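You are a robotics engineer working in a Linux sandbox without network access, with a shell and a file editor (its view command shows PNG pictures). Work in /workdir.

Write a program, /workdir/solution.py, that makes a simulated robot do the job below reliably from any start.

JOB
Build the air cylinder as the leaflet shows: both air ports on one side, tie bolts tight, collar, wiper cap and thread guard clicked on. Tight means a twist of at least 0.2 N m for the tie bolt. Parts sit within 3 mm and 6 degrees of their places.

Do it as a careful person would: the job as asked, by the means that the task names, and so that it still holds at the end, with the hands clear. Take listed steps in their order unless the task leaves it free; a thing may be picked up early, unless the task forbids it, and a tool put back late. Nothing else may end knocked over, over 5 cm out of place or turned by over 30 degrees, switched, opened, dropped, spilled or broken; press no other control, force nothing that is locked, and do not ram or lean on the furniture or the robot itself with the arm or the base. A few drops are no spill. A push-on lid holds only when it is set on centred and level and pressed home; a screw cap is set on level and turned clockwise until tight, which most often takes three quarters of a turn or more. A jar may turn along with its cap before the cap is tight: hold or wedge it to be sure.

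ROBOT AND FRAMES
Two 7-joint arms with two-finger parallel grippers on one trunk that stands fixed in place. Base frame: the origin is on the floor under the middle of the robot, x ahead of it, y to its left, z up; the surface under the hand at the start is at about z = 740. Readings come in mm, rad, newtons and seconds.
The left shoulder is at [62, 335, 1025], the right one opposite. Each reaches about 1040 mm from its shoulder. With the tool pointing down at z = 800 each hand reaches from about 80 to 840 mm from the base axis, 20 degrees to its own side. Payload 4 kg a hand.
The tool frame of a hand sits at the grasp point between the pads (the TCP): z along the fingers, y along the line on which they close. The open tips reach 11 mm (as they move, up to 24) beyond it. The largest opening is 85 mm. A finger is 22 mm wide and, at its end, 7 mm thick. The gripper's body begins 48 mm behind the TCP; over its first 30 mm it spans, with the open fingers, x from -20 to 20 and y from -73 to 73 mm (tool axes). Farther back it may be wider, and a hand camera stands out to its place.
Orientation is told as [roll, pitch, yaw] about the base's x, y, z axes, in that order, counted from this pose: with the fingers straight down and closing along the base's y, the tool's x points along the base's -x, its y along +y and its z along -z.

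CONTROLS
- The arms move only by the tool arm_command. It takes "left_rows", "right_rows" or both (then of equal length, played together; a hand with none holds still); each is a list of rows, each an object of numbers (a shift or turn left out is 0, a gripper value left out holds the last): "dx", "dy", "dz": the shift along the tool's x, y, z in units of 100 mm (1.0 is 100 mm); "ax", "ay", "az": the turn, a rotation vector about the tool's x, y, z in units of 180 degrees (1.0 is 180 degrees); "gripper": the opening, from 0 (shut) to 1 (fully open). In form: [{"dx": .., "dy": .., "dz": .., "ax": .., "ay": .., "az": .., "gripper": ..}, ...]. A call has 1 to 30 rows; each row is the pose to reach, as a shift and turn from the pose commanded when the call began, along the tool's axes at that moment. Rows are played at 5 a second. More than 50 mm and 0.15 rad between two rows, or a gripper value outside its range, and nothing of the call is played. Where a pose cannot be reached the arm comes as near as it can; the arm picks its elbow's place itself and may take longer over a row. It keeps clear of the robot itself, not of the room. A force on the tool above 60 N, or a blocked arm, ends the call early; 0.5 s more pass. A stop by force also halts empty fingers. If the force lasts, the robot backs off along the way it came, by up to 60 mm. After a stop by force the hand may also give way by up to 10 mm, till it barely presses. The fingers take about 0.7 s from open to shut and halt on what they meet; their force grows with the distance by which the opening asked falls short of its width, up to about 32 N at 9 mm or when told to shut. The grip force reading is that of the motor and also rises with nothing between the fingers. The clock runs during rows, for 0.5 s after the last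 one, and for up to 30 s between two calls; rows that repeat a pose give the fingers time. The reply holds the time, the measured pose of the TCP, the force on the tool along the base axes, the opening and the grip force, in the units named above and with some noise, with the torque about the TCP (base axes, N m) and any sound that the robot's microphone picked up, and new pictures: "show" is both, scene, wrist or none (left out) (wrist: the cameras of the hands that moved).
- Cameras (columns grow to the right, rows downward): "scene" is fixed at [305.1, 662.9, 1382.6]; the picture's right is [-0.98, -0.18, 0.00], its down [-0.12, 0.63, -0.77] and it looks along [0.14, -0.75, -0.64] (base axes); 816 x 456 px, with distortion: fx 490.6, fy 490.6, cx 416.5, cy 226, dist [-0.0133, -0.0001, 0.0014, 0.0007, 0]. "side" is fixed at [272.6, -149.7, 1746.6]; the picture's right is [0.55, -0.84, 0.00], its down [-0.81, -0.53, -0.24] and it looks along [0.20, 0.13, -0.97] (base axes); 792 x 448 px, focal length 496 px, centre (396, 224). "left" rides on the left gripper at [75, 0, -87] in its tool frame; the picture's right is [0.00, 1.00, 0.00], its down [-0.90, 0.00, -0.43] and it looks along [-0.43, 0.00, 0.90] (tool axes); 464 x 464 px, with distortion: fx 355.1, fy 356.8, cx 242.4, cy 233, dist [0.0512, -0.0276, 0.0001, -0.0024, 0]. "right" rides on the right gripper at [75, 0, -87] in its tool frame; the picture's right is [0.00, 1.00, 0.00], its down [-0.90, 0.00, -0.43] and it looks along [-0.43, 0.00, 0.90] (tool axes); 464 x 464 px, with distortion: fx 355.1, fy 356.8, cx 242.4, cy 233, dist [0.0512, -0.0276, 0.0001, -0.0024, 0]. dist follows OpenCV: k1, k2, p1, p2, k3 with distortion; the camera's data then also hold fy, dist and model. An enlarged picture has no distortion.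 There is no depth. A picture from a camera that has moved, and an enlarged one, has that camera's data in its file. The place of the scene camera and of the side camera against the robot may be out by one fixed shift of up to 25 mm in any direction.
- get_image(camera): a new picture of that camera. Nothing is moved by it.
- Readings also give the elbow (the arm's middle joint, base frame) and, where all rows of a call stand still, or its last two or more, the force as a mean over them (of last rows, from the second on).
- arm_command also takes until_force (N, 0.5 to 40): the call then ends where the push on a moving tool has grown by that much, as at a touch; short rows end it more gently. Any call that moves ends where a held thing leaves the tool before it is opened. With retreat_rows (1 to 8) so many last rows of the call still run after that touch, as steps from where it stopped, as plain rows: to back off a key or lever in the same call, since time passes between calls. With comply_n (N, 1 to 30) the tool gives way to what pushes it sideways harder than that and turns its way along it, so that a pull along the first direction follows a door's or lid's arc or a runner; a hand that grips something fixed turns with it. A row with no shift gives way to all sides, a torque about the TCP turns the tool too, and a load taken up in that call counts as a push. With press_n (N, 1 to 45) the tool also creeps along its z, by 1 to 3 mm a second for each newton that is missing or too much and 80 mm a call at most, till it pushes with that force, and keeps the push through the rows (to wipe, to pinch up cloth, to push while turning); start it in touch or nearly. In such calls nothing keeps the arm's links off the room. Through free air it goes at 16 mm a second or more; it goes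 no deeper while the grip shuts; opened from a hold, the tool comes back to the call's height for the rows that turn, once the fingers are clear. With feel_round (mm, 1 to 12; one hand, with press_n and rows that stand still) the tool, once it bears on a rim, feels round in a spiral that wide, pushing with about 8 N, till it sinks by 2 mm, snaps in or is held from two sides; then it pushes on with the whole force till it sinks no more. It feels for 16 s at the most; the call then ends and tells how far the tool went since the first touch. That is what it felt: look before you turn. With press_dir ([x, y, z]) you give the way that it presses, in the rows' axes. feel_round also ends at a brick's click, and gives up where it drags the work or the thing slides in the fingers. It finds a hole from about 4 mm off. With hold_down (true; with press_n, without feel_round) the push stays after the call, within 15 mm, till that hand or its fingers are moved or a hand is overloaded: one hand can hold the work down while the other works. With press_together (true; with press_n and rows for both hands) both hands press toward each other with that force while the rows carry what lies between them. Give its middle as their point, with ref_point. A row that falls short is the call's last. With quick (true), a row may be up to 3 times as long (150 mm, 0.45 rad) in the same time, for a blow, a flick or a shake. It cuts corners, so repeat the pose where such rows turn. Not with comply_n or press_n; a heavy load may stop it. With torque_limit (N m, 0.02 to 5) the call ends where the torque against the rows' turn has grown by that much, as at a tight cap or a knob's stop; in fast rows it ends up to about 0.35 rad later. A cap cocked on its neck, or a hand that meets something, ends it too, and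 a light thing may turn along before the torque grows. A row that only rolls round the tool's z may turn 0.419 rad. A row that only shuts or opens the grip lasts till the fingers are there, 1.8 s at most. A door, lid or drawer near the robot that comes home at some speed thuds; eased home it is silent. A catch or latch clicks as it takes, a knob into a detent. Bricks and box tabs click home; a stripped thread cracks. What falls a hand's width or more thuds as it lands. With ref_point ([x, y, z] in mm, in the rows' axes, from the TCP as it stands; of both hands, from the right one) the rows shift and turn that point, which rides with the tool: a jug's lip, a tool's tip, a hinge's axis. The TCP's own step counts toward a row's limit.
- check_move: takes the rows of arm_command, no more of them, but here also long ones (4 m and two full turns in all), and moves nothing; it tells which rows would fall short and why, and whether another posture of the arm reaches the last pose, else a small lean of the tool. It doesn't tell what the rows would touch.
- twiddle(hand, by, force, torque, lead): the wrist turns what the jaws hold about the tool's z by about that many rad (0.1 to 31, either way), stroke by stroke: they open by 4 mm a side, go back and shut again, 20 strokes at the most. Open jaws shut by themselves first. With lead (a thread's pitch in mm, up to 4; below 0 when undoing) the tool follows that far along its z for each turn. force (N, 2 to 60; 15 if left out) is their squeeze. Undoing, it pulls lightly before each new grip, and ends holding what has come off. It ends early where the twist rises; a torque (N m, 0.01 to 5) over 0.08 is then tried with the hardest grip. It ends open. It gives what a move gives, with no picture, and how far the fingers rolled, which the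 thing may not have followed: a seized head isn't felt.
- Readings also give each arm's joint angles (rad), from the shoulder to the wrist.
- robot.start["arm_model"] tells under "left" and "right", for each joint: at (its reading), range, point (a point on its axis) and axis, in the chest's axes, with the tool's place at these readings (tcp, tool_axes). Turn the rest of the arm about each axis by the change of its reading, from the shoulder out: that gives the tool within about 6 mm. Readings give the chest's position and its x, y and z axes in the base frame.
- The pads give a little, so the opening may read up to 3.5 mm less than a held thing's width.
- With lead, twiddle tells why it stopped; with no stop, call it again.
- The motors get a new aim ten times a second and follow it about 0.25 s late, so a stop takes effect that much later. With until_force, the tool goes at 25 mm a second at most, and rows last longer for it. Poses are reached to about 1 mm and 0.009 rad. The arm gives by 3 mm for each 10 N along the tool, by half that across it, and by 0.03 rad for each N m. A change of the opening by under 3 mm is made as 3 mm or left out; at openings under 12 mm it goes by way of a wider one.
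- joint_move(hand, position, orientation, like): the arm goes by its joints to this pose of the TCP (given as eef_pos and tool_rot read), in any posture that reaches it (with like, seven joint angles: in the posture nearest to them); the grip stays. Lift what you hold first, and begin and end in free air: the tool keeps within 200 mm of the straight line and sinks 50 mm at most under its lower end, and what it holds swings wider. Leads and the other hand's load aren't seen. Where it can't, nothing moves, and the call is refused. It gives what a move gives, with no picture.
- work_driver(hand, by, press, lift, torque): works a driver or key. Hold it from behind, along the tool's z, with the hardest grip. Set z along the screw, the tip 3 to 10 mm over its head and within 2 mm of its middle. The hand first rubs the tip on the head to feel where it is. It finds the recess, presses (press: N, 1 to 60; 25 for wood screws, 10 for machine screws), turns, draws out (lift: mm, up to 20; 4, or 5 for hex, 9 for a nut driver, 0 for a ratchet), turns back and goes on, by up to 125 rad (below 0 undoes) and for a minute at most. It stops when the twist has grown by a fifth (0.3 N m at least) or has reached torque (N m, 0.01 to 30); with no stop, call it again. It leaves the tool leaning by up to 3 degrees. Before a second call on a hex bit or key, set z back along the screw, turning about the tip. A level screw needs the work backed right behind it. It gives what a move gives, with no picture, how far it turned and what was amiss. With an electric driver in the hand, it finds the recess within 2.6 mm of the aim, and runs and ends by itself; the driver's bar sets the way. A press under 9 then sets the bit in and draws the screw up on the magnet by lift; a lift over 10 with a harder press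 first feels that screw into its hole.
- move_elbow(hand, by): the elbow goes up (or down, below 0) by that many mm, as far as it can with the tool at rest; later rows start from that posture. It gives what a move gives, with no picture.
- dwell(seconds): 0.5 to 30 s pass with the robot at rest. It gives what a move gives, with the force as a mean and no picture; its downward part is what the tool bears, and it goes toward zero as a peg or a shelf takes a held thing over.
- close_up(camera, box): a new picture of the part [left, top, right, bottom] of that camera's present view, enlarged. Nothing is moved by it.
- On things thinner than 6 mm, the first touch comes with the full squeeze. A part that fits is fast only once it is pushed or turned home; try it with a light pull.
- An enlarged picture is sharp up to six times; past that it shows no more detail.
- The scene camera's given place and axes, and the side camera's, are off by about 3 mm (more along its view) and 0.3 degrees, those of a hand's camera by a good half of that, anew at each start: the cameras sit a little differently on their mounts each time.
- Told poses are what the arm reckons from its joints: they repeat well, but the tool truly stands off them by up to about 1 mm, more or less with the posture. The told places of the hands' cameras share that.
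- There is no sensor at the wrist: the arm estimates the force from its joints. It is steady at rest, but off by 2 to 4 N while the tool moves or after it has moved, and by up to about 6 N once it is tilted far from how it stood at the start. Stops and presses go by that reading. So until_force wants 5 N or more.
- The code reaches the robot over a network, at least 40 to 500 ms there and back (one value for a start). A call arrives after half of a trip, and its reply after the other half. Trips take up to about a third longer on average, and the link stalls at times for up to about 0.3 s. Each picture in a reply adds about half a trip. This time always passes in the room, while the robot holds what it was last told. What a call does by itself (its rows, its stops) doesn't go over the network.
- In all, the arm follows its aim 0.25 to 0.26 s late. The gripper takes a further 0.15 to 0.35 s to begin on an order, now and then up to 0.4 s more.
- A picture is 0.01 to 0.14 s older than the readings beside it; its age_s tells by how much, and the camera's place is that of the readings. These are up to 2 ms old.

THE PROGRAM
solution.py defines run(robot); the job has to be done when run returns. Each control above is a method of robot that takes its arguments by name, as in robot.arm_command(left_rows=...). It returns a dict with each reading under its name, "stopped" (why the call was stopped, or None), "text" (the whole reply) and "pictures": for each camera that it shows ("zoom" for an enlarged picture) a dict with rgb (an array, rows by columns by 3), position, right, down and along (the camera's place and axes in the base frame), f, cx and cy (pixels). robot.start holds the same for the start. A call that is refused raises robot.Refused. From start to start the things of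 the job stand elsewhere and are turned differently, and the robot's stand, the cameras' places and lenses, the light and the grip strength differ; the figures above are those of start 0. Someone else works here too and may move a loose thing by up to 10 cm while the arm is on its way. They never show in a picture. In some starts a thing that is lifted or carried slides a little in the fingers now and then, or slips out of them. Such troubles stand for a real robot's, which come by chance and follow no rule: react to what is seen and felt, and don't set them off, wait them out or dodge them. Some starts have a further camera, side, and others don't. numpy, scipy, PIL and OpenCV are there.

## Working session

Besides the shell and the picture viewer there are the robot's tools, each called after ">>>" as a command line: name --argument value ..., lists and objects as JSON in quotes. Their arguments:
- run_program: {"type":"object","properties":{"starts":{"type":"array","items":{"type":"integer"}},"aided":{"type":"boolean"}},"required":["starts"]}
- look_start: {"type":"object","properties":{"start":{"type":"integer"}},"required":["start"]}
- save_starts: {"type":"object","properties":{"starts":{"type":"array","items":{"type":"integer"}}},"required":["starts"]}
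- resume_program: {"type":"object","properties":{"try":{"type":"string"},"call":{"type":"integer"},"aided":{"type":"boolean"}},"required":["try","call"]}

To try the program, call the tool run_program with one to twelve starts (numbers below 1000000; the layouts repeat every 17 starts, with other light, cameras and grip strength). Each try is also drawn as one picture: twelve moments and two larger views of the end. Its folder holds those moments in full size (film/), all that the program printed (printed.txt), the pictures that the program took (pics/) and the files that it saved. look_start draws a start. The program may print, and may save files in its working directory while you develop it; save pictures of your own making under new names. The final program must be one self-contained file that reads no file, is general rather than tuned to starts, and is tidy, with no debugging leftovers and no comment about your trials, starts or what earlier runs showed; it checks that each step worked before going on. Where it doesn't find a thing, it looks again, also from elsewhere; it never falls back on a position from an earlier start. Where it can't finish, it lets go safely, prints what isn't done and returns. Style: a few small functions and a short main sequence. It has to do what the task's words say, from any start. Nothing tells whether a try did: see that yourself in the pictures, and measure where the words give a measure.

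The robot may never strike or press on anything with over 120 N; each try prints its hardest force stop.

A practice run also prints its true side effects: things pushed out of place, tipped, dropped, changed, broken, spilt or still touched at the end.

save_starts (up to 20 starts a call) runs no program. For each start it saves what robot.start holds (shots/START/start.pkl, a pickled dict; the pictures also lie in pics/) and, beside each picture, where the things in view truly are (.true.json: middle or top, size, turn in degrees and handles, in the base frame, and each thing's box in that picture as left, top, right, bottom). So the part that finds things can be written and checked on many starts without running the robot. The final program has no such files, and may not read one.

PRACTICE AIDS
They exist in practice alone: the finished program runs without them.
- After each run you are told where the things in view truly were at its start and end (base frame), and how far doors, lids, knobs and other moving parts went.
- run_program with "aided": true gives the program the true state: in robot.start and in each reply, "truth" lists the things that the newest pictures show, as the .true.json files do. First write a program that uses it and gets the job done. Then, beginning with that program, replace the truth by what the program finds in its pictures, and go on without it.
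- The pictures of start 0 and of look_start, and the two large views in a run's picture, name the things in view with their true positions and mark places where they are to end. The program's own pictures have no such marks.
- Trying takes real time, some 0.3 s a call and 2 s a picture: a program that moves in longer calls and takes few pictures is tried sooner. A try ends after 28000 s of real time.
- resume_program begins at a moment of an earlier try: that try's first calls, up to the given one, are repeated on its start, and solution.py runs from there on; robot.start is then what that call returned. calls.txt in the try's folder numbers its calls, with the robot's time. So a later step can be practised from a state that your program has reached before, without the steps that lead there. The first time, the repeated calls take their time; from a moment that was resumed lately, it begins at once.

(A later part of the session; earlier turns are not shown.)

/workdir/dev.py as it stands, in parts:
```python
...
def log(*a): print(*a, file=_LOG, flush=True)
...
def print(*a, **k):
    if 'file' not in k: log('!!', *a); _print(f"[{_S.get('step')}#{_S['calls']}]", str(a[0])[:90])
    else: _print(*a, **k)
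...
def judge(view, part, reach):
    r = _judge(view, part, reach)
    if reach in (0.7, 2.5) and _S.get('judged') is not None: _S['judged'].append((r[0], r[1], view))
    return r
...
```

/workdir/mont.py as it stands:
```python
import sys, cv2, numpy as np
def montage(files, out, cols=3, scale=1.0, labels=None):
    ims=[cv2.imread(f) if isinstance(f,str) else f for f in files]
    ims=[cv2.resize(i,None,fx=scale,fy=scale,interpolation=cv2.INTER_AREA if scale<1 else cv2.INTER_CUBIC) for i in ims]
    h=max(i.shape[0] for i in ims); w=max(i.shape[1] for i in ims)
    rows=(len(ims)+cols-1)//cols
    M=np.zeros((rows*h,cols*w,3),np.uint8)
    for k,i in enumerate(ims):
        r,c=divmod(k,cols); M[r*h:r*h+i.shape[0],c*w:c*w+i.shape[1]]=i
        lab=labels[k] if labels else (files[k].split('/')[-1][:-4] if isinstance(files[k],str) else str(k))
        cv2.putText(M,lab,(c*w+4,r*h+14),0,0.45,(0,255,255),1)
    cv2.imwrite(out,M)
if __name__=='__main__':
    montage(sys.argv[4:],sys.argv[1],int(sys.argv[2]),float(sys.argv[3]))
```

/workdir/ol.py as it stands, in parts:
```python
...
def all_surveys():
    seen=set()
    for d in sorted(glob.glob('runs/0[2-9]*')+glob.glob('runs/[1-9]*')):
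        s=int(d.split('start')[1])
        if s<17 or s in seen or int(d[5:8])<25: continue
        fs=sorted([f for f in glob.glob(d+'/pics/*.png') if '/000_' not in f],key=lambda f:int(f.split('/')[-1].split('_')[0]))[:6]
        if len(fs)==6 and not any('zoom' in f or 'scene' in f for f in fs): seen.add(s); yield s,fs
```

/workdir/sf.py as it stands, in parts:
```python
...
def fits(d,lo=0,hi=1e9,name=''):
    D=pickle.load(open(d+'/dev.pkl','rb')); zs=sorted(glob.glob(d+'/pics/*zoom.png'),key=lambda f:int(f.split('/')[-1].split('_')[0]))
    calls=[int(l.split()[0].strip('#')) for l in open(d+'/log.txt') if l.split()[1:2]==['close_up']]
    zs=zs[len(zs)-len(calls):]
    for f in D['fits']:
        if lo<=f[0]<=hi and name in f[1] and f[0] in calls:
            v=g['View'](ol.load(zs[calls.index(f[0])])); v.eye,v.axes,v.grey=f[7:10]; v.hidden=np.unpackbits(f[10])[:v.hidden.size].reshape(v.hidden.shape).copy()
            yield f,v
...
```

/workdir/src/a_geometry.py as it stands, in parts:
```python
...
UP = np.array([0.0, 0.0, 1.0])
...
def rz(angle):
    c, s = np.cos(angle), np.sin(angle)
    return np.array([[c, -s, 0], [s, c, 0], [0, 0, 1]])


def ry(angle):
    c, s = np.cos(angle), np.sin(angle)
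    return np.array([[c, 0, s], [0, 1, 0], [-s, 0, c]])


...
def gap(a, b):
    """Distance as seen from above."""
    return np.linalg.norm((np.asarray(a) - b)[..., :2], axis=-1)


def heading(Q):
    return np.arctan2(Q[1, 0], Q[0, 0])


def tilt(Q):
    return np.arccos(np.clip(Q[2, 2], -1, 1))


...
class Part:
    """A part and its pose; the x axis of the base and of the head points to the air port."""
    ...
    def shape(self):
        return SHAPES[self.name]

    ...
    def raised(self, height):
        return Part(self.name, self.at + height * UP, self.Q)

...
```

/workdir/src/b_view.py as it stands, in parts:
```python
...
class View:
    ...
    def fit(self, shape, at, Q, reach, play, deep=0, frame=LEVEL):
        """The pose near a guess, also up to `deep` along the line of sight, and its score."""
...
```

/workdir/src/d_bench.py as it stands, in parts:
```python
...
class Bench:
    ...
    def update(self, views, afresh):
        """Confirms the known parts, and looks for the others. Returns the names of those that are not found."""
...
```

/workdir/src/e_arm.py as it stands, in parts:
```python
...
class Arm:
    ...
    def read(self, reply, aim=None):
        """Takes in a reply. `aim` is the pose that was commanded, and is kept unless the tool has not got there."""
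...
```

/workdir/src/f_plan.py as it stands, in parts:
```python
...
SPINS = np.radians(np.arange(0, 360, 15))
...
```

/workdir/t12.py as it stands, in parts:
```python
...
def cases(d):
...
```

```bash
cd /workdir; cp -r src src_bak3; cat lg.sh; ls runs | tail -20; grep -n "stepped" runs/037_start58/log.txt | head -12; ./lg.sh 037_58 $(grep -n "==== step 11" runs/037_start58/log.txt | cut -d: -f1) $(( $(grep -n "==== step 11" runs/037_start58/log.txt | cut -d: -f1) + 30 )) 190
```

```text
#!/bin/bash
# lg.sh run_start from to
d=$(ls -d runs/${1/_/_start})
awk -v a=$2 -v b=$3 '/^  #/{c=substr($1,2)+0} c>=a && c<=b' $d/log.txt | sed -e 's/arm_c/c/; s/until_force=/uf/; s/  */ /g' | cut -c1-${4:-170}
033_start35
033_start36
033_start37
034_start36
035_start38
035_start39
035_start40
035_start41
036_start43
036_start44
036_start45
036_start48
037_start51
037_start53
037_start56
037_start58
037_start59
037_start61
037_start63
037_start66
29:<< survey missing [] rack [ 717.5 -139.5  740. ] base [621. -31. 740.] 0.00; tie bolt [ 717. -211.  746.] 0.00; tie bolt [ 717. -268.  746.] 0.00; tie bolt [ 717. -324.  746.] 0.00; tie bolt [ 717. -380.  746.] 0.00; barrel seal [ 716. -139.  754.] 0.00; stepped seal [639.  95. 740.] 0.00; piston seal [ 661. -140.  740.] 0.00; piston seal [505.  38. 740.] 0.00; bumper ring [ 465. -128.  740.] 0.00; wiper cap [764.  78. 740.] 0.00; thread guard [ 487. -226.  740.] 0.00; collar [ 537. -295.  740.] 0.00; magnet ring [648. 180. 740.] 0.00; guide bush [ 623. -314.  740.] 0.00; head [ 638. -441.  740.] 0.00; piston disc [515. 126. 740.] 0.00; guide ring [ 573. -187.  740.] 0.00; barrel [750. 186. 740.] 0.00; piston rod [ 493. -517.  740.] 0.00
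550:==== step 11 mount ('stepped seal', 128) call 385 t 1002.7 real 425
551:>> pick stepped seal [638.82  95.02 740.  ] left cost 2.0 lean 0.0 rise 0
555:    fit stepped seal [639.36  95.39 739.71] moved [ 0.54  0.36 -0.29] rot [-0. -0. -0.] score 0.63 col 1.00 vis 0.88
568:    fit stepped seal [541.34 -58.41 948.78] moved [-7.03  0.66 -3.73] rot [ -0.    1.  124.7] score 0.02 col 0.04 vis 0.50
569:!! Trouble: the stepped seal is not seen in the fingers
601:<< survey missing [] rack [ 717.5 -139.5  740. ] base [548. -59. 740.] 0.00; barrel seal [548. -59. 774.] 0.00; bumper ring [548. -59. 780.] 0.00; piston rod [548. -59. 764.] 0.00; piston seal [548. -59. 794.] 0.00; guide ring [548. -59. 803.] 0.00; magnet ring [548. -59. 813.] 0.00; piston seal [548. -59. 821.] 0.00; piston disc [548. -59. 830.] 0.00; collar [548. -59. 838.] 0.00; barrel [548. -59. 778.] 0.00; tie bolt [ 716. -210.  746.] 0.00; tie bolt [ 717. -268.  746.] 0.00; tie bolt [ 716. -324.  746.] 0.00; tie bolt [ 717. -379.  746.] 0.00; wiper cap [764.  78. 740.] 0.00; thread guard [ 487. -227.  740.] 0.00; guide bush [ 623. -313.  740.] 0.00; head [ 638. -441.  740.] 0.00; stepped seal [658.  31. 740.] 0.00
615:>> pick stepped seal [658.43  31.01 740.  ] right cost 4.6 lean 0.0 rise 0
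622:    fit stepped seal [658.22  31.05 739.95] moved [-0.22  0.03 -0.05] rot [-0. -0.  0.] score 0.59 col 0.99 vis 0.88
625:!! Trouble: the fingers do not get down round the stepped seal
653:<< survey missing [] rack [ 717.5 -139.5  740. ] base [547. -59. 740.] 0.00; barrel seal [547. -59. 774.] 0.00; bumper ring [547. -59. 780.] 0.00; piston rod [547. -59. 764.] 0.00; piston seal [547. -59. 794.] 0.00; guide ring [547. -59. 803.] 0.00; magnet ring [547. -59. 813.] 0.00; piston seal [547. -59. 821.] 0.00; piston disc [547. -59. 830.] 0.00; collar [547. -59. 838.] 0.00; barrel [547. -59. 778.] 0.00; tie bolt [ 716. -212.  746.] 0.00; tie bolt [ 716. -268.  746.] 0.00; tie bolt [ 716. -324.  746.] 0.00; tie bolt [ 717. -380.  746.] 0.00; stepped seal [658.  31. 740.] 0.00; wiper cap [763.  78. 740.] 0.00; thread guard [ 487. -227.  740.] 0.00; guide bush [ 623. -313.  740.] 0.00; head [ 637. -441.  740.] 0.00
667:>> pick stepped seal [658.43  31.32 740.  ] right cost 4.6 lean 0.0 rise 0
 #550 c r t1401.6 n2 uf12 p[690.1, -360.0, 1079.5] F[-0.3, 0.7, -1.6] w85.2
 #551 get_image right
 #552 joint r t1404.8 n0 p[419.5, -349.9, 1079.3] F[-0.9, 0.0, -0.6] w85.2
 #553 c r t1406.0 n2 uf12 p[419.8, -349.9, 1079.0] F[-1.0, -0.1, -0.5] w85.2
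 #554 get_image right
<< survey missing [] rack [ 717.5 -139.5 740. ] base [547. -59. 740.] 0.00; barrel seal [547. -59. 774.] 0.00; bumper ring [547. -59. 780.] 0.00; piston rod [547. -59. 764.] 0.00; piston sea
>> inspect 
 #555 joint r t1419.8 n0 p[535.5, -102.3, 979.9] F[-1.3, 0.6, -0.5] w85.2
 #556 c r t1421.0 n2 uf12 p[535.5, -102.4, 980.1] F[-1.1, 0.7, -0.3] w85.2
 #557 close_up right
 fit base [546.89 -59.09 740.02] moved [-0.21 -0.16 0.02] rot [-0. -0. 80.] score 0.82 col 0.68 vis 0.32
 #558 close_up right
 #559 joint r t1433.8 n0 p[535.0, -15.5, 979.6] F[-1.8, 0.3, -0.7] w85.2
 #560 c r t1434.9 n2 uf12 p[535.0, -15.6, 979.9] F[-1.8, 0.3, -0.7] w85.2
 #561 close_up right
 fit base [547.17 -58.85 740.34] moved [0.28 0.24 0.34] rot [ 0. -0. 79.9] score 0.75 col 0.93 vis 0.35
 #562 close_up right
<< inspect None
 judged 0.02 dz -1.5 col 0.05 vis 0.88
>> pick stepped seal [658.82 31.21 740. ] right cost 4.7 lean 0.0 rise 0
 #563 joint r t1440.3 n0 p[658.5, 31.2, 970.4] F[-1.3, -0.1, -2.4] w85.2
 #564 c r t1442.8 n2 uf12 p[658.9, 30.8, 932.0] F[-2.2, 2.0, 0.0] w17.1
 #565 c r t1445.3 n2 uf12 p[659.1, 31.3, 893.1] F[-1.3, 0.7, -0.4] w17.1
 #566 c r t1447.8 n2 uf12 p[658.6, 31.4, 854.3] F[-1.0, 0.8, -0.5] w17.1
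 #567 c r t1450.3 n2 uf12 p[658.5, 31.4, 815.0] F[-1.2, 0.5, 1.3] w17.1
 #568 close_up right
 fit stepped seal [658.02 30.93 739.76] moved [-0.79 -0.29 -0.24] rot [-0. -0. 0.] score 0.62 col 1.00 vis 0.87
 #569 c r t1452.0 n2 p[658.3, 30.6, 805.4] F[-0.8, -0.1, -0.3] w17.1
 #570 c r t1455.3 n13 uf6 p[659.0, 30.9, 767.9] F[-2.1, 1.5, 0.4] w16.8 STOP stopped in row 13 (right hand): the force on the tool changed by as mu
!! Trouble: the fingers do not get down round the stepped seal
>> survey 
 #571 c r t1456.7 n3 p[659.1, 31.1, 818.8] F[-1.4, 0.5, -0.3] w17.1
 #572 c r t1458.0 n3 p[658.5, 30.8, 869.1] F[-1.1, 1.6, -0.8] w17.1
 #573 c r t1459.4 n3 p[658.3, 31.4, 919.6] F[-0.8, 0.5, -0.8] w17.1
 #574 c r t1460.7 n3 p[659.2, 30.8, 970.6] F[-1.8, 0.0, -0.2] w17.1
 #575 joint r t1465.3 n0 p[239.7, -330.1, 1120.4] F[-0.5, 1.5, -0.7] w17.1
 #576 c r t1467.5 n2 uf12 p[240.1, -330.0, 1120.4] F[-0.5, 1.6, -0.9] w85.2
 #577 joint l t1470.3 n0 p[369.6, 240.2, 1079.1] F[-1.0, -0.1, 2.3] w85.2
 #578 c l t1471.4 n2 uf12 p[369.6, 240.1, 1079.1] F[-1.0, -0.1, 2.3] w85.2
 #579 get_image left
 #580 joint l t1474.3 n0 p[620.0, 240.2, 1078.7] F[0.5, -0.6, 1.3] w85.2
```

```bash
cd /workdir; grep -n "REFUSED" -B6 runs/037_start53/log.txt | cut -c1-330 | head -50
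```

```text
258-  #190 arm_c l t506.6 n12 until_force=6 p[409.1, 148.0, 763.2] F[-1.2, -2.2, 0.8] w63.1
259-  #191 arm_c l t509.2 n4  p[409.1, 148.0, 763.4] F[-1.2, -2.2, 0.7] w48.7
260-  #192 arm_c l t511.1 n6  p[408.2, 147.7, 783.9] F[-1.0, -3.4, -1.8] w48.7
261-  #193 arm_c l t512.7 n4  p[408.4, 148.1, 813.7] F[-0.8, -1.5, -0.4] w48.7
262->> put goal [539.09  80.66 793.7 ] entry 940
263-  #194 arm_c l t514.6 n6  p[407.9, 147.8, 984.4] F[0.1, -1.7, -0.1] w48.7
264:  #195 joint_move REFUSED it found no way there; nothing moved
--
306-  #224 arm_c r t606.4 n4  p[427.6, -396.6, 764.6] F[-1.7, 2.9, 0.9] w48.5
307-  #225 arm_c r t608.4 n6  p[427.6, -396.2, 785.1] F[-1.5, 1.7, -1.7] w48.5
308-  #226 arm_c r t609.9 n4  p[427.6, -395.8, 814.8] F[-1.6, 1.7, 0.1] w48.5
309->> put goal [539.11  80.63 803.  ] entry 940
310-  #227 arm_c r t611.9 n6  p[427.2, -396.2, 984.6] F[-1.7, 1.2, 0.2] w48.5
311-  #228 arm_c r t613.0 n2  p[427.2, -396.2, 1024.9] F[-1.1, 1.5, -0.1] w48.5
312:  #229 joint_move REFUSED it found no way there; nothing moved
--
696-  #484 arm_c l t1268.8 n4  p[665.1, -105.7, 963.2] F[0.6, -2.3, -1.9] w24.7
697->> put goal [576.56  98.41 770.  ] entry 940
698-  #485 arm_c l t1270.1 n3  p[665.4, -105.3, 1004.3] F[1.9, -1.6, -2.1] w24.7
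699-  #486 arm_c l t1271.5 n3  p[664.6, -105.9, 1045.3] F[-0.5, -1.5, -1.4] w24.7
700-  #487 arm_c l t1272.8 n3  p[664.4, -105.6, 1086.3] F[-1.2, -1.7, -3.1] w24.7
701-  #488 arm_c l t1274.2 n3  p[664.7, -105.4, 1127.9] F[0.1, -1.6, -3.9] w24.7
702:  #489 joint_move REFUSED it found no way there; nothing moved
703:  #490 joint_move REFUSED it found no way there; nothing moved
704:  #491 joint_move REFUSED it found no way there; nothing moved
--
763-  #540 arm_c l t1390.6 n4  p[664.9, -105.6, 963.7] F[-0.6, -2.8, -3.5] w24.7
764->> put goal [576.48  97.98 770.  ] entry 940
765-  #541 arm_c l t1392.0 n3  p[664.9, -105.6, 1004.4] F[1.4, -1.9, -3.1] w24.7
766-  #542 arm_c l t1393.3 n3  p[664.9, -105.5, 1045.3] F[1.3, -1.7, -1.7] w24.7
767-  #543 arm_c l t1394.7 n3  p[664.3, -106.3, 1086.9] F[-0.7, -0.8, -0.7] w24.7
768-  #544 arm_c l t1396.0 n3  p[664.9, -105.8, 1127.7] F[-0.1, -2.0, -1.7] w24.7
769:  #545 joint_move REFUSED it found no way there; nothing moved
770:  #546 joint_move REFUSED it found no way there; nothing moved
771:  #547 joint_move REFUSED it found no way there; nothing moved
--
831-  #597 arm_c l t1513.8 n4  p[664.3, -105.8, 963.6] F[3.1, -1.6, -0.9] w24.7
832->> put goal [576.69  97.99 770.  ] entry 940
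833-  #598 arm_c l t1515.2 n3  p[663.7, -105.8, 1003.9] F[0.3, -1.4, -1.9] w24.7
834-  #599 arm_c l t1516.5 n3  p[663.7, -105.7, 1046.3] F[1.5, -1.4, -2.1] w24.7
835-  #600 arm_c l t1517.8 n3  p[663.9, -106.0, 1086.8] F[1.2, -1.7, -3.1] w24.7
836-  #601 arm_c l t1519.2 n3  p[664.4, -105.5, 1127.5] F[-2.4, -1.7, -3.3] w24.7
837:  #602 joint_move REFUSED it found no way there; nothing moved
838:  #603 joint_move REFUSED it found no way there; nothing moved
839:  #604 joint_move REFUSED it found no way there; nothing moved
--
898-  #653 arm_c l t1636.6 n4  p[661.7, -107.1, 963.8] F[-0.8, -3.8, -2.0] w24.7
899->> put goal [576.69  97.92 770.  ] entry 940
900-  #654 arm_c l t1637.9 n3  p[661.7, -106.9, 1004.7] F[0.9, -3.0, -4.0] w24.7
901-  #655 arm_c l t1639.3 n3  p[661.7, -106.5, 1044.7] F[-1.7, -2.9, -0.7] w24.7
```

```bash
cd /workdir; grep -h -A1 "<< inspect" runs/03[5-7]_*/log.txt | grep -v "^--" | paste - - | sed -e 's/array//g; s/  */ /g' | awk '{print}' > /tmp/insp.txt; wc -l /tmp/insp.txt; python3 - <<'E'
import glob,re,collections
st=collections.defaultdict(list)
for f in sorted(glob.glob('runs/03[5-7]_*/log.txt')):
    L=open(f).read().split('\n'); name=None; call=0
    for i,l in enumerate(L):
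        if l.startswith('==== step'): name=l.split('(')[1].split(',')[0] if 'mount' in l else None
        if l.startswith('  #'): call=int(l.split()[0][1:])
        if l.startswith('<< inspect'):
            j=L[i+1].split(); sc=float(j[1]) if j and j[0]=='judged' else -1
            if 'None' in l: st[name].append(('none',sc,f[5:16],call)); continue
            v=[float(x) for x in re.findall(r'-?\d+\.?\d*(?:e-?\d+)?',l)]
            tl=(v[3]**2+v[4]**2)**.5
            st[name].append(('ok' if abs(v[2])<3 and tl<4.6 else 'off',sc,f[5:16],call,round(v[2],1),round(tl,1),round((v[0]**2+v[1]**2)**.5,1)))
import numpy as np
for n,r in st.items():
    ok=[x for x in r if x[0]=='ok']
    print(n,len(ok),'score',np.percentile([x[1] for x in ok],[0,10,50]).round(2) if ok else '', 'dz',np.percentile([x[4] for x in ok],[0,50,100]) if ok else '','tilt',max([x[5] for x in ok],default=0),'lat',max([x[6] for x in ok],default=0),'| none',len([x for x in r if x[0]=='none']), max([x[1] for x in r if x[0]=='none'],default=0))
    print('     off',[(x[2][:3]+x[2][-2:],x[3],x[1],x[4],x[5]) for x in r if x[0]=='off'][:14])
E
```

```text
359 /tmp/insp.txt
'barrel seal' 15 score [0.27 0.29 0.53] dz [-0.8  0.7  1.6] tilt 2.5 lat 1.0 | none 0 0
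     off [('03761', 112, 0.39, 3.2, 4.4)]
'bumper ring' 15 score [0.28 0.3  0.61] dz [-0.7  0.1  0.7] tilt 0.4 lat 0.7 | none 1 0.04
     off [('03540', 236, 0.3, 2.3, 5.8), ('03645', 136, 0.45, 3.4, 3.5)]
'piston rod' 15 score [0.37 0.39 0.45] dz [-0.2  0.4  1.5] tilt 0.8 lat 1.5 | none 7 0.06
     off []
'piston seal' 30 score [0.26 0.29 0.4 ] dz [-0.1  0.6  1.4] tilt 1.0 lat 1.2 | none 1 0.01
     off [('03643', 169, 0.25, 1.2, 11.5), ('03766', 168, 0.23, 1.4, 11.8), ('03766', 184, 0.22, 1.7, 11.7), ('03766', 211, 0.22, 1.6, 11.8), ('03766', 226, 0.23, 1.4, 12.0), ('03766', 253, 0.23, 1.4, 12.2), ('03766', 286, 0.22, 1.2, 12.1), ('03766', 302, 0.23, 1.0, 11.9), ('03766', 329, 0.23, 1.3, 12.0), ('03766', 353, 0.23, 1.4, 12.0), ('03766', 369, 0.23, 1.4, 11.8), ('03766', 396, 0.23, 1.3, 11.8)]
'guide ring' 15 score [0.43 0.45 0.52] dz [0.7 1.4 1.8] tilt 0.4 lat 1.7 | none 1 0.07
     off []
'magnet ring' 15 score [0.44 0.45 0.5 ] dz [0.3 0.7 1.1] tilt 0.4 lat 1.5 | none 2 0.08
     off []
'piston disc' 15 score [0.37 0.5  0.56] dz [-0.3  0.6  1.3] tilt 0.4 lat 1.1 | none 0 0
     off []
'collar' 30 score [0.19 0.24 0.42] dz [-1.1  0.8  2.8] tilt 1.8 lat 1.4 | none 0 0
     off []
'barrel' 14 score [0.62 0.65 0.72] dz [-1.3   0.25  0.7 ] tilt 1.6 lat 1.3 | none 0 0
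     off []
'stepped seal' 13 score [0.42 0.59 0.62] dz [0.3 0.8 1.2] tilt 0.6 lat 1.3 | none 8 0.03
     off [('03756', 447, 0.46, 3.3, 4.6)]
'head' 13 score [0.5  0.52 0.59] dz [-0.3  0.3  0.9] tilt 0.5 lat 1.5 | none 2 0.05
     off []
'tie bolt' 40 score [0.24 0.27 0.62] dz [-1.7  0.8  1.8] tilt 4.6 lat 12.0 | none 41 0.1
     off [('03541', 487, 0.23, -1.2, 4.8), ('03541', 513, 0.22, -1.2, 4.7), ('03541', 539, 0.23, -1.2, 4.7), ('03541', 563, 0.23, -1.1, 4.8), ('03541', 589, 0.24, -1.2, 4.7), ('03541', 615, 0.25, -1.1, 4.7), ('03541', 646, 0.23, 3.1, 5.5), ('03541', 672, 0.24, 3.5, 5.7), ('03541', 698, 0.23, 3.4, 5.6), ('03541', 737, 0.23, 3.1, 5.2), ('03541', 763, 0.21, 3.2, 5.2)]
'guide bush' 7 score [0.24 0.25 0.27] dz [0.2 0.9 1.3] tilt 2.7 lat 1.4 | none 0 0
     off []
'wiper cap' 7 score [0.27 0.28 0.37] dz [-0.1  0.5  0.8] tilt 1.8 lat 1.0 | none 0 0
     off []
'thread guard' 5 score [0.64 0.64 0.66] dz [0.3 1.5 1.9] tilt 0.9 lat 0.5 | none 7 0.04
     off [('03645', 856, 0.27, 3.0, 13.2), ('03645', 869, 0.26, 3.1, 13.4), ('03645', 895, 0.27, 3.0, 13.5), ('03645', 908, 0.26, 2.7, 13.2), ('03645', 934, 0.26, 2.8, 13.4), ('03645', 969, 0.27, 2.9, 13.0), ('03645', 982, 0.24, 2.6, 13.9), ('03645', 1008, 0.26, 1.8, 13.2), ('03645', 1042, 0.25, 1.4, 13.4), ('03645', 1055, 0.26, 2.5, 13.2), ('03645', 1083, 0.24, 2.4, 13.8), ('03645', 1118, 0.26, 2.5, 12.8), ('03645', 1131, 0.24, 2.6, 13.4)]
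```

```bash
cd /workdir; cat sf.py; grep "tie bolt" -c /tmp/insp.txt; grep -h -B3 -A1 "<< inspect" runs/03[5-7]_*/log.txt | grep -A3 "fit tie bolt" | grep "<< inspect" | sed -e 's/array//g; s/  */ /g' | sort | awk 'NR%3==0' | head -30
```

```text
# show fits: sf.py runs/dir [from] [to] [name]
import sys,ol,pickle,cv2,numpy as np,glob
from mont import montage
g=ol.src()
def fits(d,lo=0,hi=1e9,name=''):
    D=pickle.load(open(d+'/dev.pkl','rb')); zs=sorted(glob.glob(d+'/pics/*zoom.png'),key=lambda f:int(f.split('/')[-1].split('_')[0]))
    calls=[int(l.split()[0].strip('#')) for l in open(d+'/log.txt') if l.split()[1:2]==['close_up']]
    zs=zs[len(zs)-len(calls):]
    for f in D['fits']:
        if lo<=f[0]<=hi and name in f[1] and f[0] in calls:
            v=g['View'](ol.load(zs[calls.index(f[0])])); v.eye,v.axes,v.grey=f[7:10]; v.hidden=np.unpackbits(f[10])[:v.hidden.size].reshape(v.hidden.shape).copy()
            yield f,v
if __name__=='__main__':
    ims,labs=[],[]
    for spec in sys.argv[1:]:
        a=spec.split(':'); d=glob.glob('runs/'+a[0].replace('_','_*')+'*')[0]
        for f,v in fits(d,int(a[1]) if a[1:] else 0,int(a[2]) if a[2:] else int(a[1]) if a[1:] else 1e9,a[3] if a[3:] else ''):
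            im=ol.draw(v,[(g['SHAPES']['tie bolt'] if f[1]=='tip' else g['Part'](f[1],f[4],f[5]).gauge,f[4],f[5],(0,255,0))],1.0)
            cs=cv2.findContours(v.hidden,cv2.RETR_EXTERNAL,cv2.CHAIN_APPROX_SIMPLE)[0]; cv2.drawContours(im,cs,-1,(0,0,255),1)
            ims.append(im); labs.append(f'{a[0]} #{f[0]} {f[1]} {f[6]:.2f}')
    n=len(ims); montage(ims,'m1.png',min(n,3 if n<=9 else 4),1.0 if n<=9 else 0.8,labs); print(n)
0
<< inspect (([ -2.78, -11.39, -1.25]), ([-4.5, 1.2, -0.1]))
<< inspect (([ -3.15, -11.17, -1.12]), ([-4.5, 1.3, -0. ]))
<< inspect (([ -4. , -10.97, -1.13]), ([-4.5, 1.7, -0. ]))
<< inspect (([ -5.25, -13.07, 3.48]), ([-5.1, 2.5, -0.4]))
<< inspect (([ 0.02, -0.31, 1.57]), ([0.1, 0. , 0. ]))
<< inspect (([ 0.25, -0.25, 1.76]), ([ 0.1, -0. , 0.1]))
<< inspect (([ 0.68, -0.41, 0.9 ]), ([-0. , -0.2, -0. ]))
<< inspect (([ 1.39, -10.46, -1.15]), ([-4.4, -0.7, 0.1]))
<< inspect (([-0.06, -0.01, 1.14]), ([0.1, 0.2, 0. ]))
<< inspect (([-0.17, 0.1 , 0.86]), ([-0.2, 0.1, 0. ]))
<< inspect (([-0.27, 1.11, 1.78]), ([ 0.4, 0.2, -0.1]))
<< inspect (([-0.41, 0.36, 0.43]), ([-0.1, 0.2, -0. ]))
<< inspect (([-0.53, -0.05, 1.55]), ([0. , 0.1, 0.1]))
<< inspect (([-0.88, 0.79, 1.65]), ([ 0.5, 0.3, -0. ]))
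<< inspect (([0.01, 0.23, 0.54]), ([-0.1, 0.1, 0. ]))
<< inspect (([0.25, 0.04, 0.54]), ([ 0.1, -0.2, 0. ]))
<< inspect (([0.7 , 0.37, 1.03]), ([ 0. , -0.2, -0.1]))
```

```bash
cd /workdir; python3 sf.py 037_66:160:170:seal 036_43:160:171:seal 037_61:100:114:seal 037_56:440:448:seal
```

```text
5
```

View /workdir/m1.png

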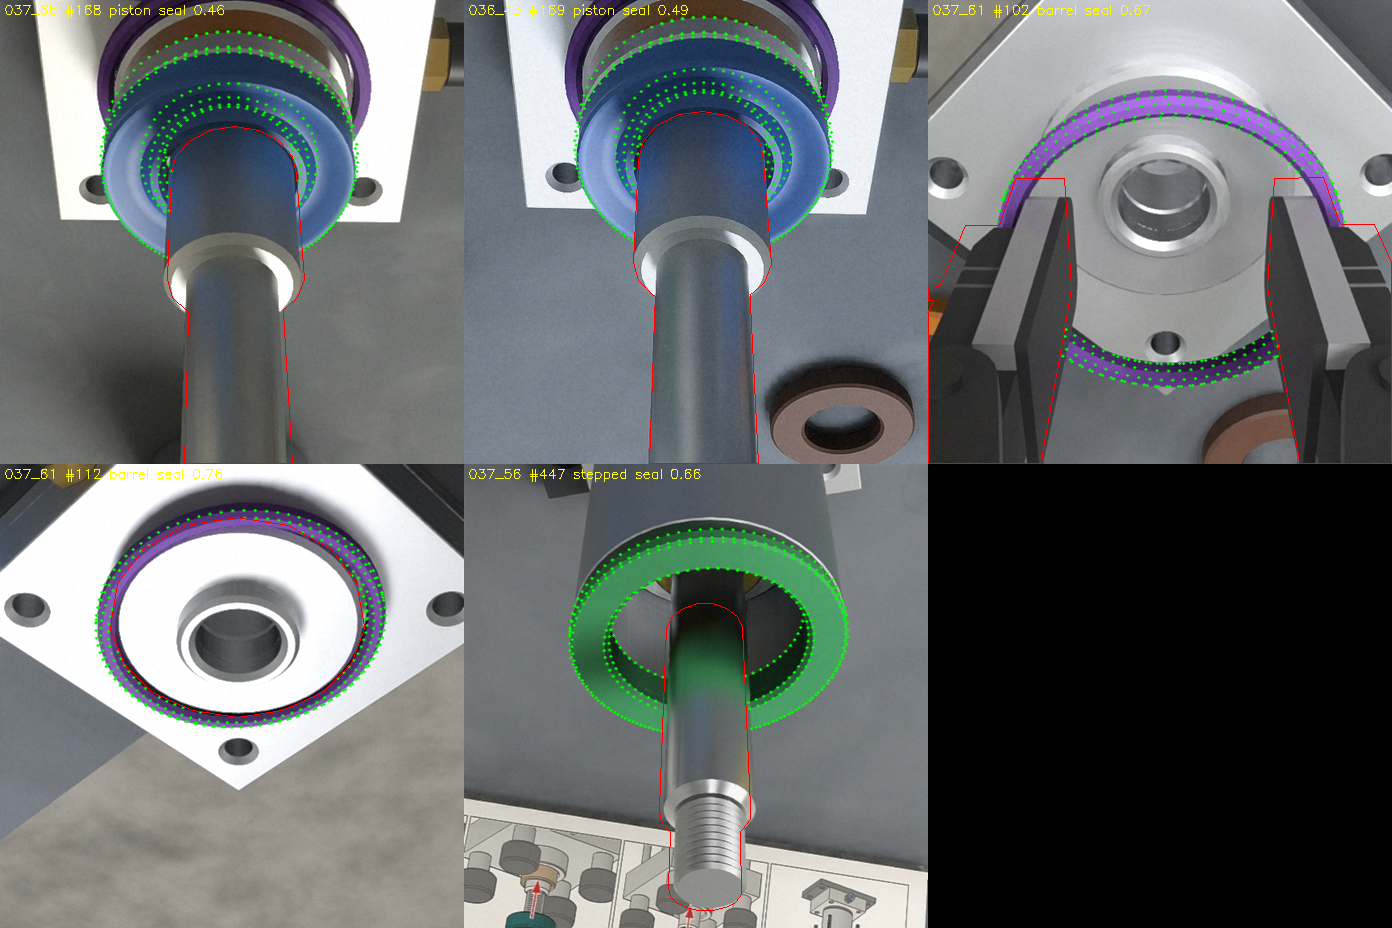

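```bash
cd /workdir; cat ol.py | head -50; cat > t18.py <<'E'
# offline test of the seat verdict
import sys,re,glob,ol,numpy as np,sf,collections
from itertools import product
from multiprocessing import Pool
g=sf.g; globals().update({k:v for k,v in g.items() if not k.startswith('__')})
np.set_printoptions(precision=2,suppress=True,linewidth=200)
def verdict(view,home):
    level=[judge(view,home.raised(h),1) for h in np.arange(-1.5,48,1.5)]
    guesses=[home,max(level,key=lambda t:t[0])[1]]
    if home.shape.height<20:
        guesses.append(max((judge(view, Part(home.name, home.at + h * UP, rz(a) @ ry(slope)), 2.5) for h, a, slope in product(np.arange(1, 48, 3), SPINS[::3], (0.15, 0.3))),key=lambda t:t[0])[1])
    out=[]
    for p in guesses:
        q=Part(p.name,*view.fit(p.gauge,p.at,p.Q,1,(0.4,0.4,2,0.03,0.03,0.03))[:2])
        out.append((judge(view,q,0)[0],q))
    return out
def job(d):
    L=open(d+'/log.txt').read().split('\n'); cases={}; call=0
    for i,l in enumerate(L):
        if l.startswith('  #'): call=int(l.split()[0][1:])
        if l.startswith('<< inspect'):
            cases[call]=None if 'None' in l else [float(x) for x in re.findall(r'-?\d+\.?\d*(?:e-?\d+)?',l)]
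    res=[]
    for f,v in sf.fits(d):
        if f[0] in cases and f[1] not in ('base','tip') and (len(sys.argv)<2 or sys.argv[1] in f[1]):
            c=cases[f[0]]; home=Part(f[1],f[2] if c is None else f[4]-c[:3],rz(heading(f[5])))
            out=verdict(v,home)
            res.append((f[1],d[5:8]+d[-2:],f[0],'none' if c is None else 'ok' if abs(c[2])<3 and np.hypot(c[3],c[4])<4.6 else 'off',[(round(s,2),round(q.at[2]-home.at[2],1),round(np.degrees(tilt(q.Q)),1),round(gap(q.at,home.at),1)) for s,q in out]))
    return res
if __name__=='__main__':
    R=sum(Pool(4).map(job,sorted(glob.glob('runs/03[5-7]_*'))),[])
    import pickle; pickle.dump(R,open('t18.pkl','wb'))
    for n in dict.fromkeys(r[0] for r in R):
        ok=[r for r in R if r[0]==n and r[3]=='ok']
        if ok: print(n,len(ok),'home score',np.percentile([r[4][0][0] for r in ok],[0,10,50]),'worst ratio',np.array(sorted(max(x[0] for x in r[4] if abs(x[1])>3 or x[2]>4.6 or x is r[4][0])/(r[4][0][0]+1e-6) for r in ok)[-3:]),'none max',max([max(x[0] for x in r[4]) for r in R if r[0]==n and r[3]=='none'],default=0))
        for r in [r for r in R if r[0]==n and r[3]=='off'][:4]: print('    ',r[1:3],[tuple(map(float,x)) for x in r[4]])
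E
nproc; time OMP_NUM_THREADS=1 python3 t18.py
```

```text
# offline helpers
import json,glob,os,time,numpy as np,cv2
from mont import montage
from lay import truth
np.set_printoptions(precision=2,suppress=True,linewidth=200)
def src(*names):
    g={}
    exec(compile(''.join(open(f).read() for f in sorted(glob.glob('src/*.py')) if not names or os.path.basename(f)[0] in names),'all','exec'),g); return g
def load(f):
    f=f.replace('.png','').replace('.json','')
    p={k:(np.array(v) if isinstance(v,list) else v) for k,v in json.load(open(f+'.json')).items()}
    p['rgb']=cv2.imread(f+'.png')[:,:,::-1].copy(); return p
def surveys():
    for d in sorted(glob.glob('runs/025_*')+glob.glob('runs/026_*')):
        s=int(d.split('start')[1]); yield s,[load(f) for f in sorted(glob.glob(d+'/pics/*.png')) if '/000_' not in f]
NAMES={'cylinder base':'base','cylinder barrel':'barrel','cylinder head':'head'}
def true_parts(s):
    out=[]
    for t in truth(s%17):
        n=NAMES.get(t['name'],t['name']); c=np.array([*t['centre'][:2],t['foot_top_z'][0]],float); a=np.radians(t['yaw'])
        if n in('base','head'):
            out.append((n,c,a,t))
        else: out.append((n,c,a,t))
    return out
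def draw(v,items,s=1.5):
    im=cv2.resize(v.told['rgb'][:,:,::-1],None,fx=s,fy=s,interpolation=cv2.INTER_CUBIC)
    for S,c,Q,col in items:
        P,uv,n=v.outline(S,np.array(c,float),Q)
        for u in uv: cv2.circle(im,tuple(np.round(((u+0.5)*s-0.5)*8).astype(int)),7,col,-1,cv2.LINE_AA,3)
    return im
def all_surveys():
    seen=set()
    for d in sorted(glob.glob('runs/0[2-9]*')+glob.glob('runs/[1-9]*')):
        s=int(d.split('start')[1])
        if s<17 or s in seen or int(d[5:8])<25: continue
        fs=sorted([f for f in glob.glob(d+'/pics/*.png') if '/000_' not in f],key=lambda f:int(f.split('/')[-1].split('_')[0]))[:6]
        if len(fs)==6 and not any('zoom' in f or 'scene' in f for f in fs): seen.add(s); yield s,fs
2multiprocessing.pool.RemoteTraceback: 
"""
Traceback (most recent call last):
  File "/workdir/t18.py", line 24, in job
    for f,v in sf.fits(d):
               ~~~~~~~^^^
  File "/workdir/sf.py", line 6, in fits
    D=pickle.load(open(d+'/dev.pkl','rb')); zs=sorted(glob.glob(d+'/pics/*zoom.png'),key=lambda f:int(f.split('/')[-1].split('_')[0]))
                  ~~~~^^^^^^^^^^^^^^^^^^^
FileNotFoundError: [Errno 2] No such file or directory: 'runs/035_start40/dev.pkl'
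"""

The above exception was the direct cause of the following exception:

Traceback (most recent call last):
  File "/workdir/t18.py", line 31, in <module>
    R=sum(Pool(4).map(job,sorted(glob.glob('runs/03[5-7]_*'))),[])
          ~~~~~~~~~~~^^^^^^^^^^^^^^^^^^^^^^^^^^^^^^^^^^^^^^^^^
FileNotFoundError: [Errno 2] No such file or directory: 'runs/035_start40/dev.pkl'

real	4m31.730s
user	8m13.731s
sys	0m4.643s
```

```bash
cd /workdir; sed -i "s#sorted(glob.glob('runs/03\[5-7\]_\*'))#[d[:-8] for d in sorted(glob.glob('runs/03[6-7]_*/dev.pkl'))]#; s/Pool(4)/Pool(2)/" t18.py; OMP_NUM_THREADS=1 timeout 560 python3 t18.py
```

```text
barrel seal 11 home score [0.22 0.23 0.49] worst ratio [1. 1. 1.] none max 0
     ('03761', 112) [(0.34, -0.1, 2.9, 1.2), (0.49, 3.3, 4.3, 0.6), (0.3, 0.2, 11.0, 0.2)]
bumper ring 11 home score [0.31 0.33 0.66] worst ratio [1. 1. 1.] none max 0.05
     ('03645', 136) [(0.58, 3.1, 3.6, 1.4), (0.58, 4.0, 3.3, 2.2), (0.58, 3.9, 3.6, 2.2)]
piston rod 11 home score [0.36 0.39 0.46] worst ratio [1. 1. 1.] none max 0
piston seal 22 home score [0.29 0.29 0.41] worst ratio [1.   1.   1.03] none max 0.01
     ('03643', 169) [(0.22, 1.0, 0.6, 0.6), (0.22, 1.0, 0.6, 0.6), (0.28, 1.2, 11.6, 1.1)]
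     ('03766', 168) [(0.2, 1.2, 0.3, 1.1), (0.2, 1.2, 0.2, 1.1), (0.24, 1.5, 11.9, 1.9)]
     ('03766', 184) [(0.2, 1.4, 0.3, 0.8), (0.2, 1.6, 0.5, 0.8), (0.24, 1.7, 11.8, 1.7)]
     ('03766', 211) [(0.2, 1.2, 0.3, 0.8), (0.21, 1.2, 0.3, 0.8), (0.24, 1.6, 11.8, 1.7)]
guide ring 11 home score [0.44 0.47 0.54] worst ratio [1. 1. 1.] none max 0.07
magnet ring 11 home score [0.46 0.46 0.5 ] worst ratio [1. 1. 1.] none max 0.09
piston disc 11 home score [0.37 0.52 0.57] worst ratio [1. 1. 1.] none max 0
collar 22 home score [0.2  0.26 0.42] worst ratio [1.   1.02 1.03] none max 0
barrel 11 home score [0.6  0.61 0.71] worst ratio [1. 1. 1.] none max 0
stepped seal 10 home score [0.56 0.59 0.61] worst ratio [1. 1. 1.] none max 0.02
     ('03756', 447) [(0.52, 2.7, 3.5, 0.4), (0.6, 3.0, 4.5, 0.4), (0.6, 3.5, 4.7, 0.4)]
head 10 home score [0.59 0.6  0.61] worst ratio [1. 1. 1.] none max 0
tie bolt 33 home score [0.57 0.59 0.64] worst ratio [1. 1. 1.] none max 0.13
guide bush 7 home score [0.26 0.27 0.28] worst ratio [1. 1. 1.] none max 0
wiper cap 7 home score [0.27 0.29 0.38] worst ratio [1. 1. 1.] none max 0
thread guard 5 home score [0.65 0.65 0.66] worst ratio [1. 1. 1.] none max 0.01
     ('03645', 856) [(0.35, 0.9, 12.9, 0.5), (0.34, 0.6, 12.2, 0.6), (0.43, 5.9, 17.6, 2.7)]
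     ('03645', 869) [(0.35, 0.9, 13.3, 0.7), (0.35, 1.1, 13.6, 0.7), (0.43, 6.0, 18.1, 2.6)]
     ('03645', 895) [(0.37, 1.2, 14.3, 0.6), (0.36, 0.9, 13.4, 0.7), (0.44, 5.9, 18.1, 2.6)]
     ('03645', 908) [(0.34, 0.6, 11.1, 0.7), (0.34, 0.9, 13.2, 0.7), (0.42, 6.0, 18.7, 2.4)]
```

```bash
cd /workdir; cat t14.py; cat slips.py | head -30; python3 - <<'E'
import ol,cv2
from mont import montage
S=dict(ol.all_surveys()); print(sorted(S))
ims=[];labs=[]
for s in (40,33):
    for f in S[s]: ims.append(cv2.imread(f)); labs.append(f[5:])
montage(ims,'m1.png',4,0.85,labs)
E
```

```text
# show best fallen candidates: t14.py 035_40:0 name
from t13 import *
a=sys.argv[1].split(':'); name=sys.argv[2]; d=glob.glob('runs/'+a[0].replace('_','_*')+'*')[0]; step,call,cur=surveys_of(d)[int(a[1])]
b,corr=state(d,step); views=[View(p,corr[h]).hide_hand(hand(p)) for p,h in ((load(f),h) for f,h in cur)]
fc=G['fallen_candidates']; got=[]
def spy(views,n):
    r=fc(views,n)
    if n==name: got.append((r,[v.hidden.copy() for v in views]))
    return r
G['fallen_candidates']=spy; b.update(views,1)
r,hid=got[int(sys.argv[3]) if sys.argv[3:] else 0]; r=sorted(r,key=lambda t:-t[0])
for v,h in zip(views,hid): v.hidden=h
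for s,p in r[:6]: print(round(s,2),p.at.round(),p.Q[:,2],[(round(v.search(p.shape,p.at,p.Q,2)[1],2),round(colour_match(v,p),2),round(v.in_sight(p),2)) for v in views if v.in_sight(p)>0.05])
p=r[0][1]; ims=[]
for v in views:
    if v.in_sight(p)>0.05:
        im=draw(v,[(p.shape,p.at,p.Q,(0,255,0))],3.0); c=(v.project(p.point([0,0,80]))*3).astype(int).clip(250,3*464-250)
        cs=cv2.findContours(cv2.resize(v.hidden,None,fx=3,fy=3),cv2.RETR_EXTERNAL,cv2.CHAIN_APPROX_SIMPLE)[0]; cv2.drawContours(im,cs,-1,(0,0,255),1)
        ims.append(im[c[1]-250:c[1]+250,c[0]-250:c[0]+250])
montage(ims,'m1.png',3,1.0)
import glob,re,sys
for d in sorted(glob.glob('runs/*')):
    if int(d[5:8])<int(sys.argv[1]): continue
    try: L=open(d+'/log.txt').read().split('\n')
    except: continue
    for i,l in enumerate(L):
        if 'slipped' in l and l.startswith('!!'):
            j=max(k for k in range(i) if L[k].startswith('>> pick')); calls=[x for x in L[j:i] if x.startswith('  #') and ' p[' in x]
            name=l.split('the ')[1].split(' slipped')[0]
            P=lambda x:[float(v) for v in re.search(r'p\[(.*?)\]',x).group(1).split(',')]; T=lambda x:float(re.search(r' t([\d.]+)',x).group(1))
            g=[k for k,x in enumerate(calls) if 'until_force=6' in x][0]+1
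            s=[x for x in L[i:] if x.startswith('<< survey')][:1]
            found=s and [p for p in s[0].split('; ') if name in p]
            print(d[5:],name,'from',P(calls[g]),'at',P(calls[-2]),f'dt {T(calls[-2])-T(calls[g]):.1f}',calls[-2].split()[1],'thud' if 'thud' in ''.join(calls[-3:]) else '', '->',s and s[0].split('rack')[0][10:],found and found[-1][-32:])
[17, 18, 19, 20, 21, 22, 23, 24, 25, 27, 29, 30, 32, 33, 34, 35, 36, 37, 38, 39, 40, 41, 43, 44, 45, 48, 51, 53, 56, 58, 59, 61, 63, 66]
```

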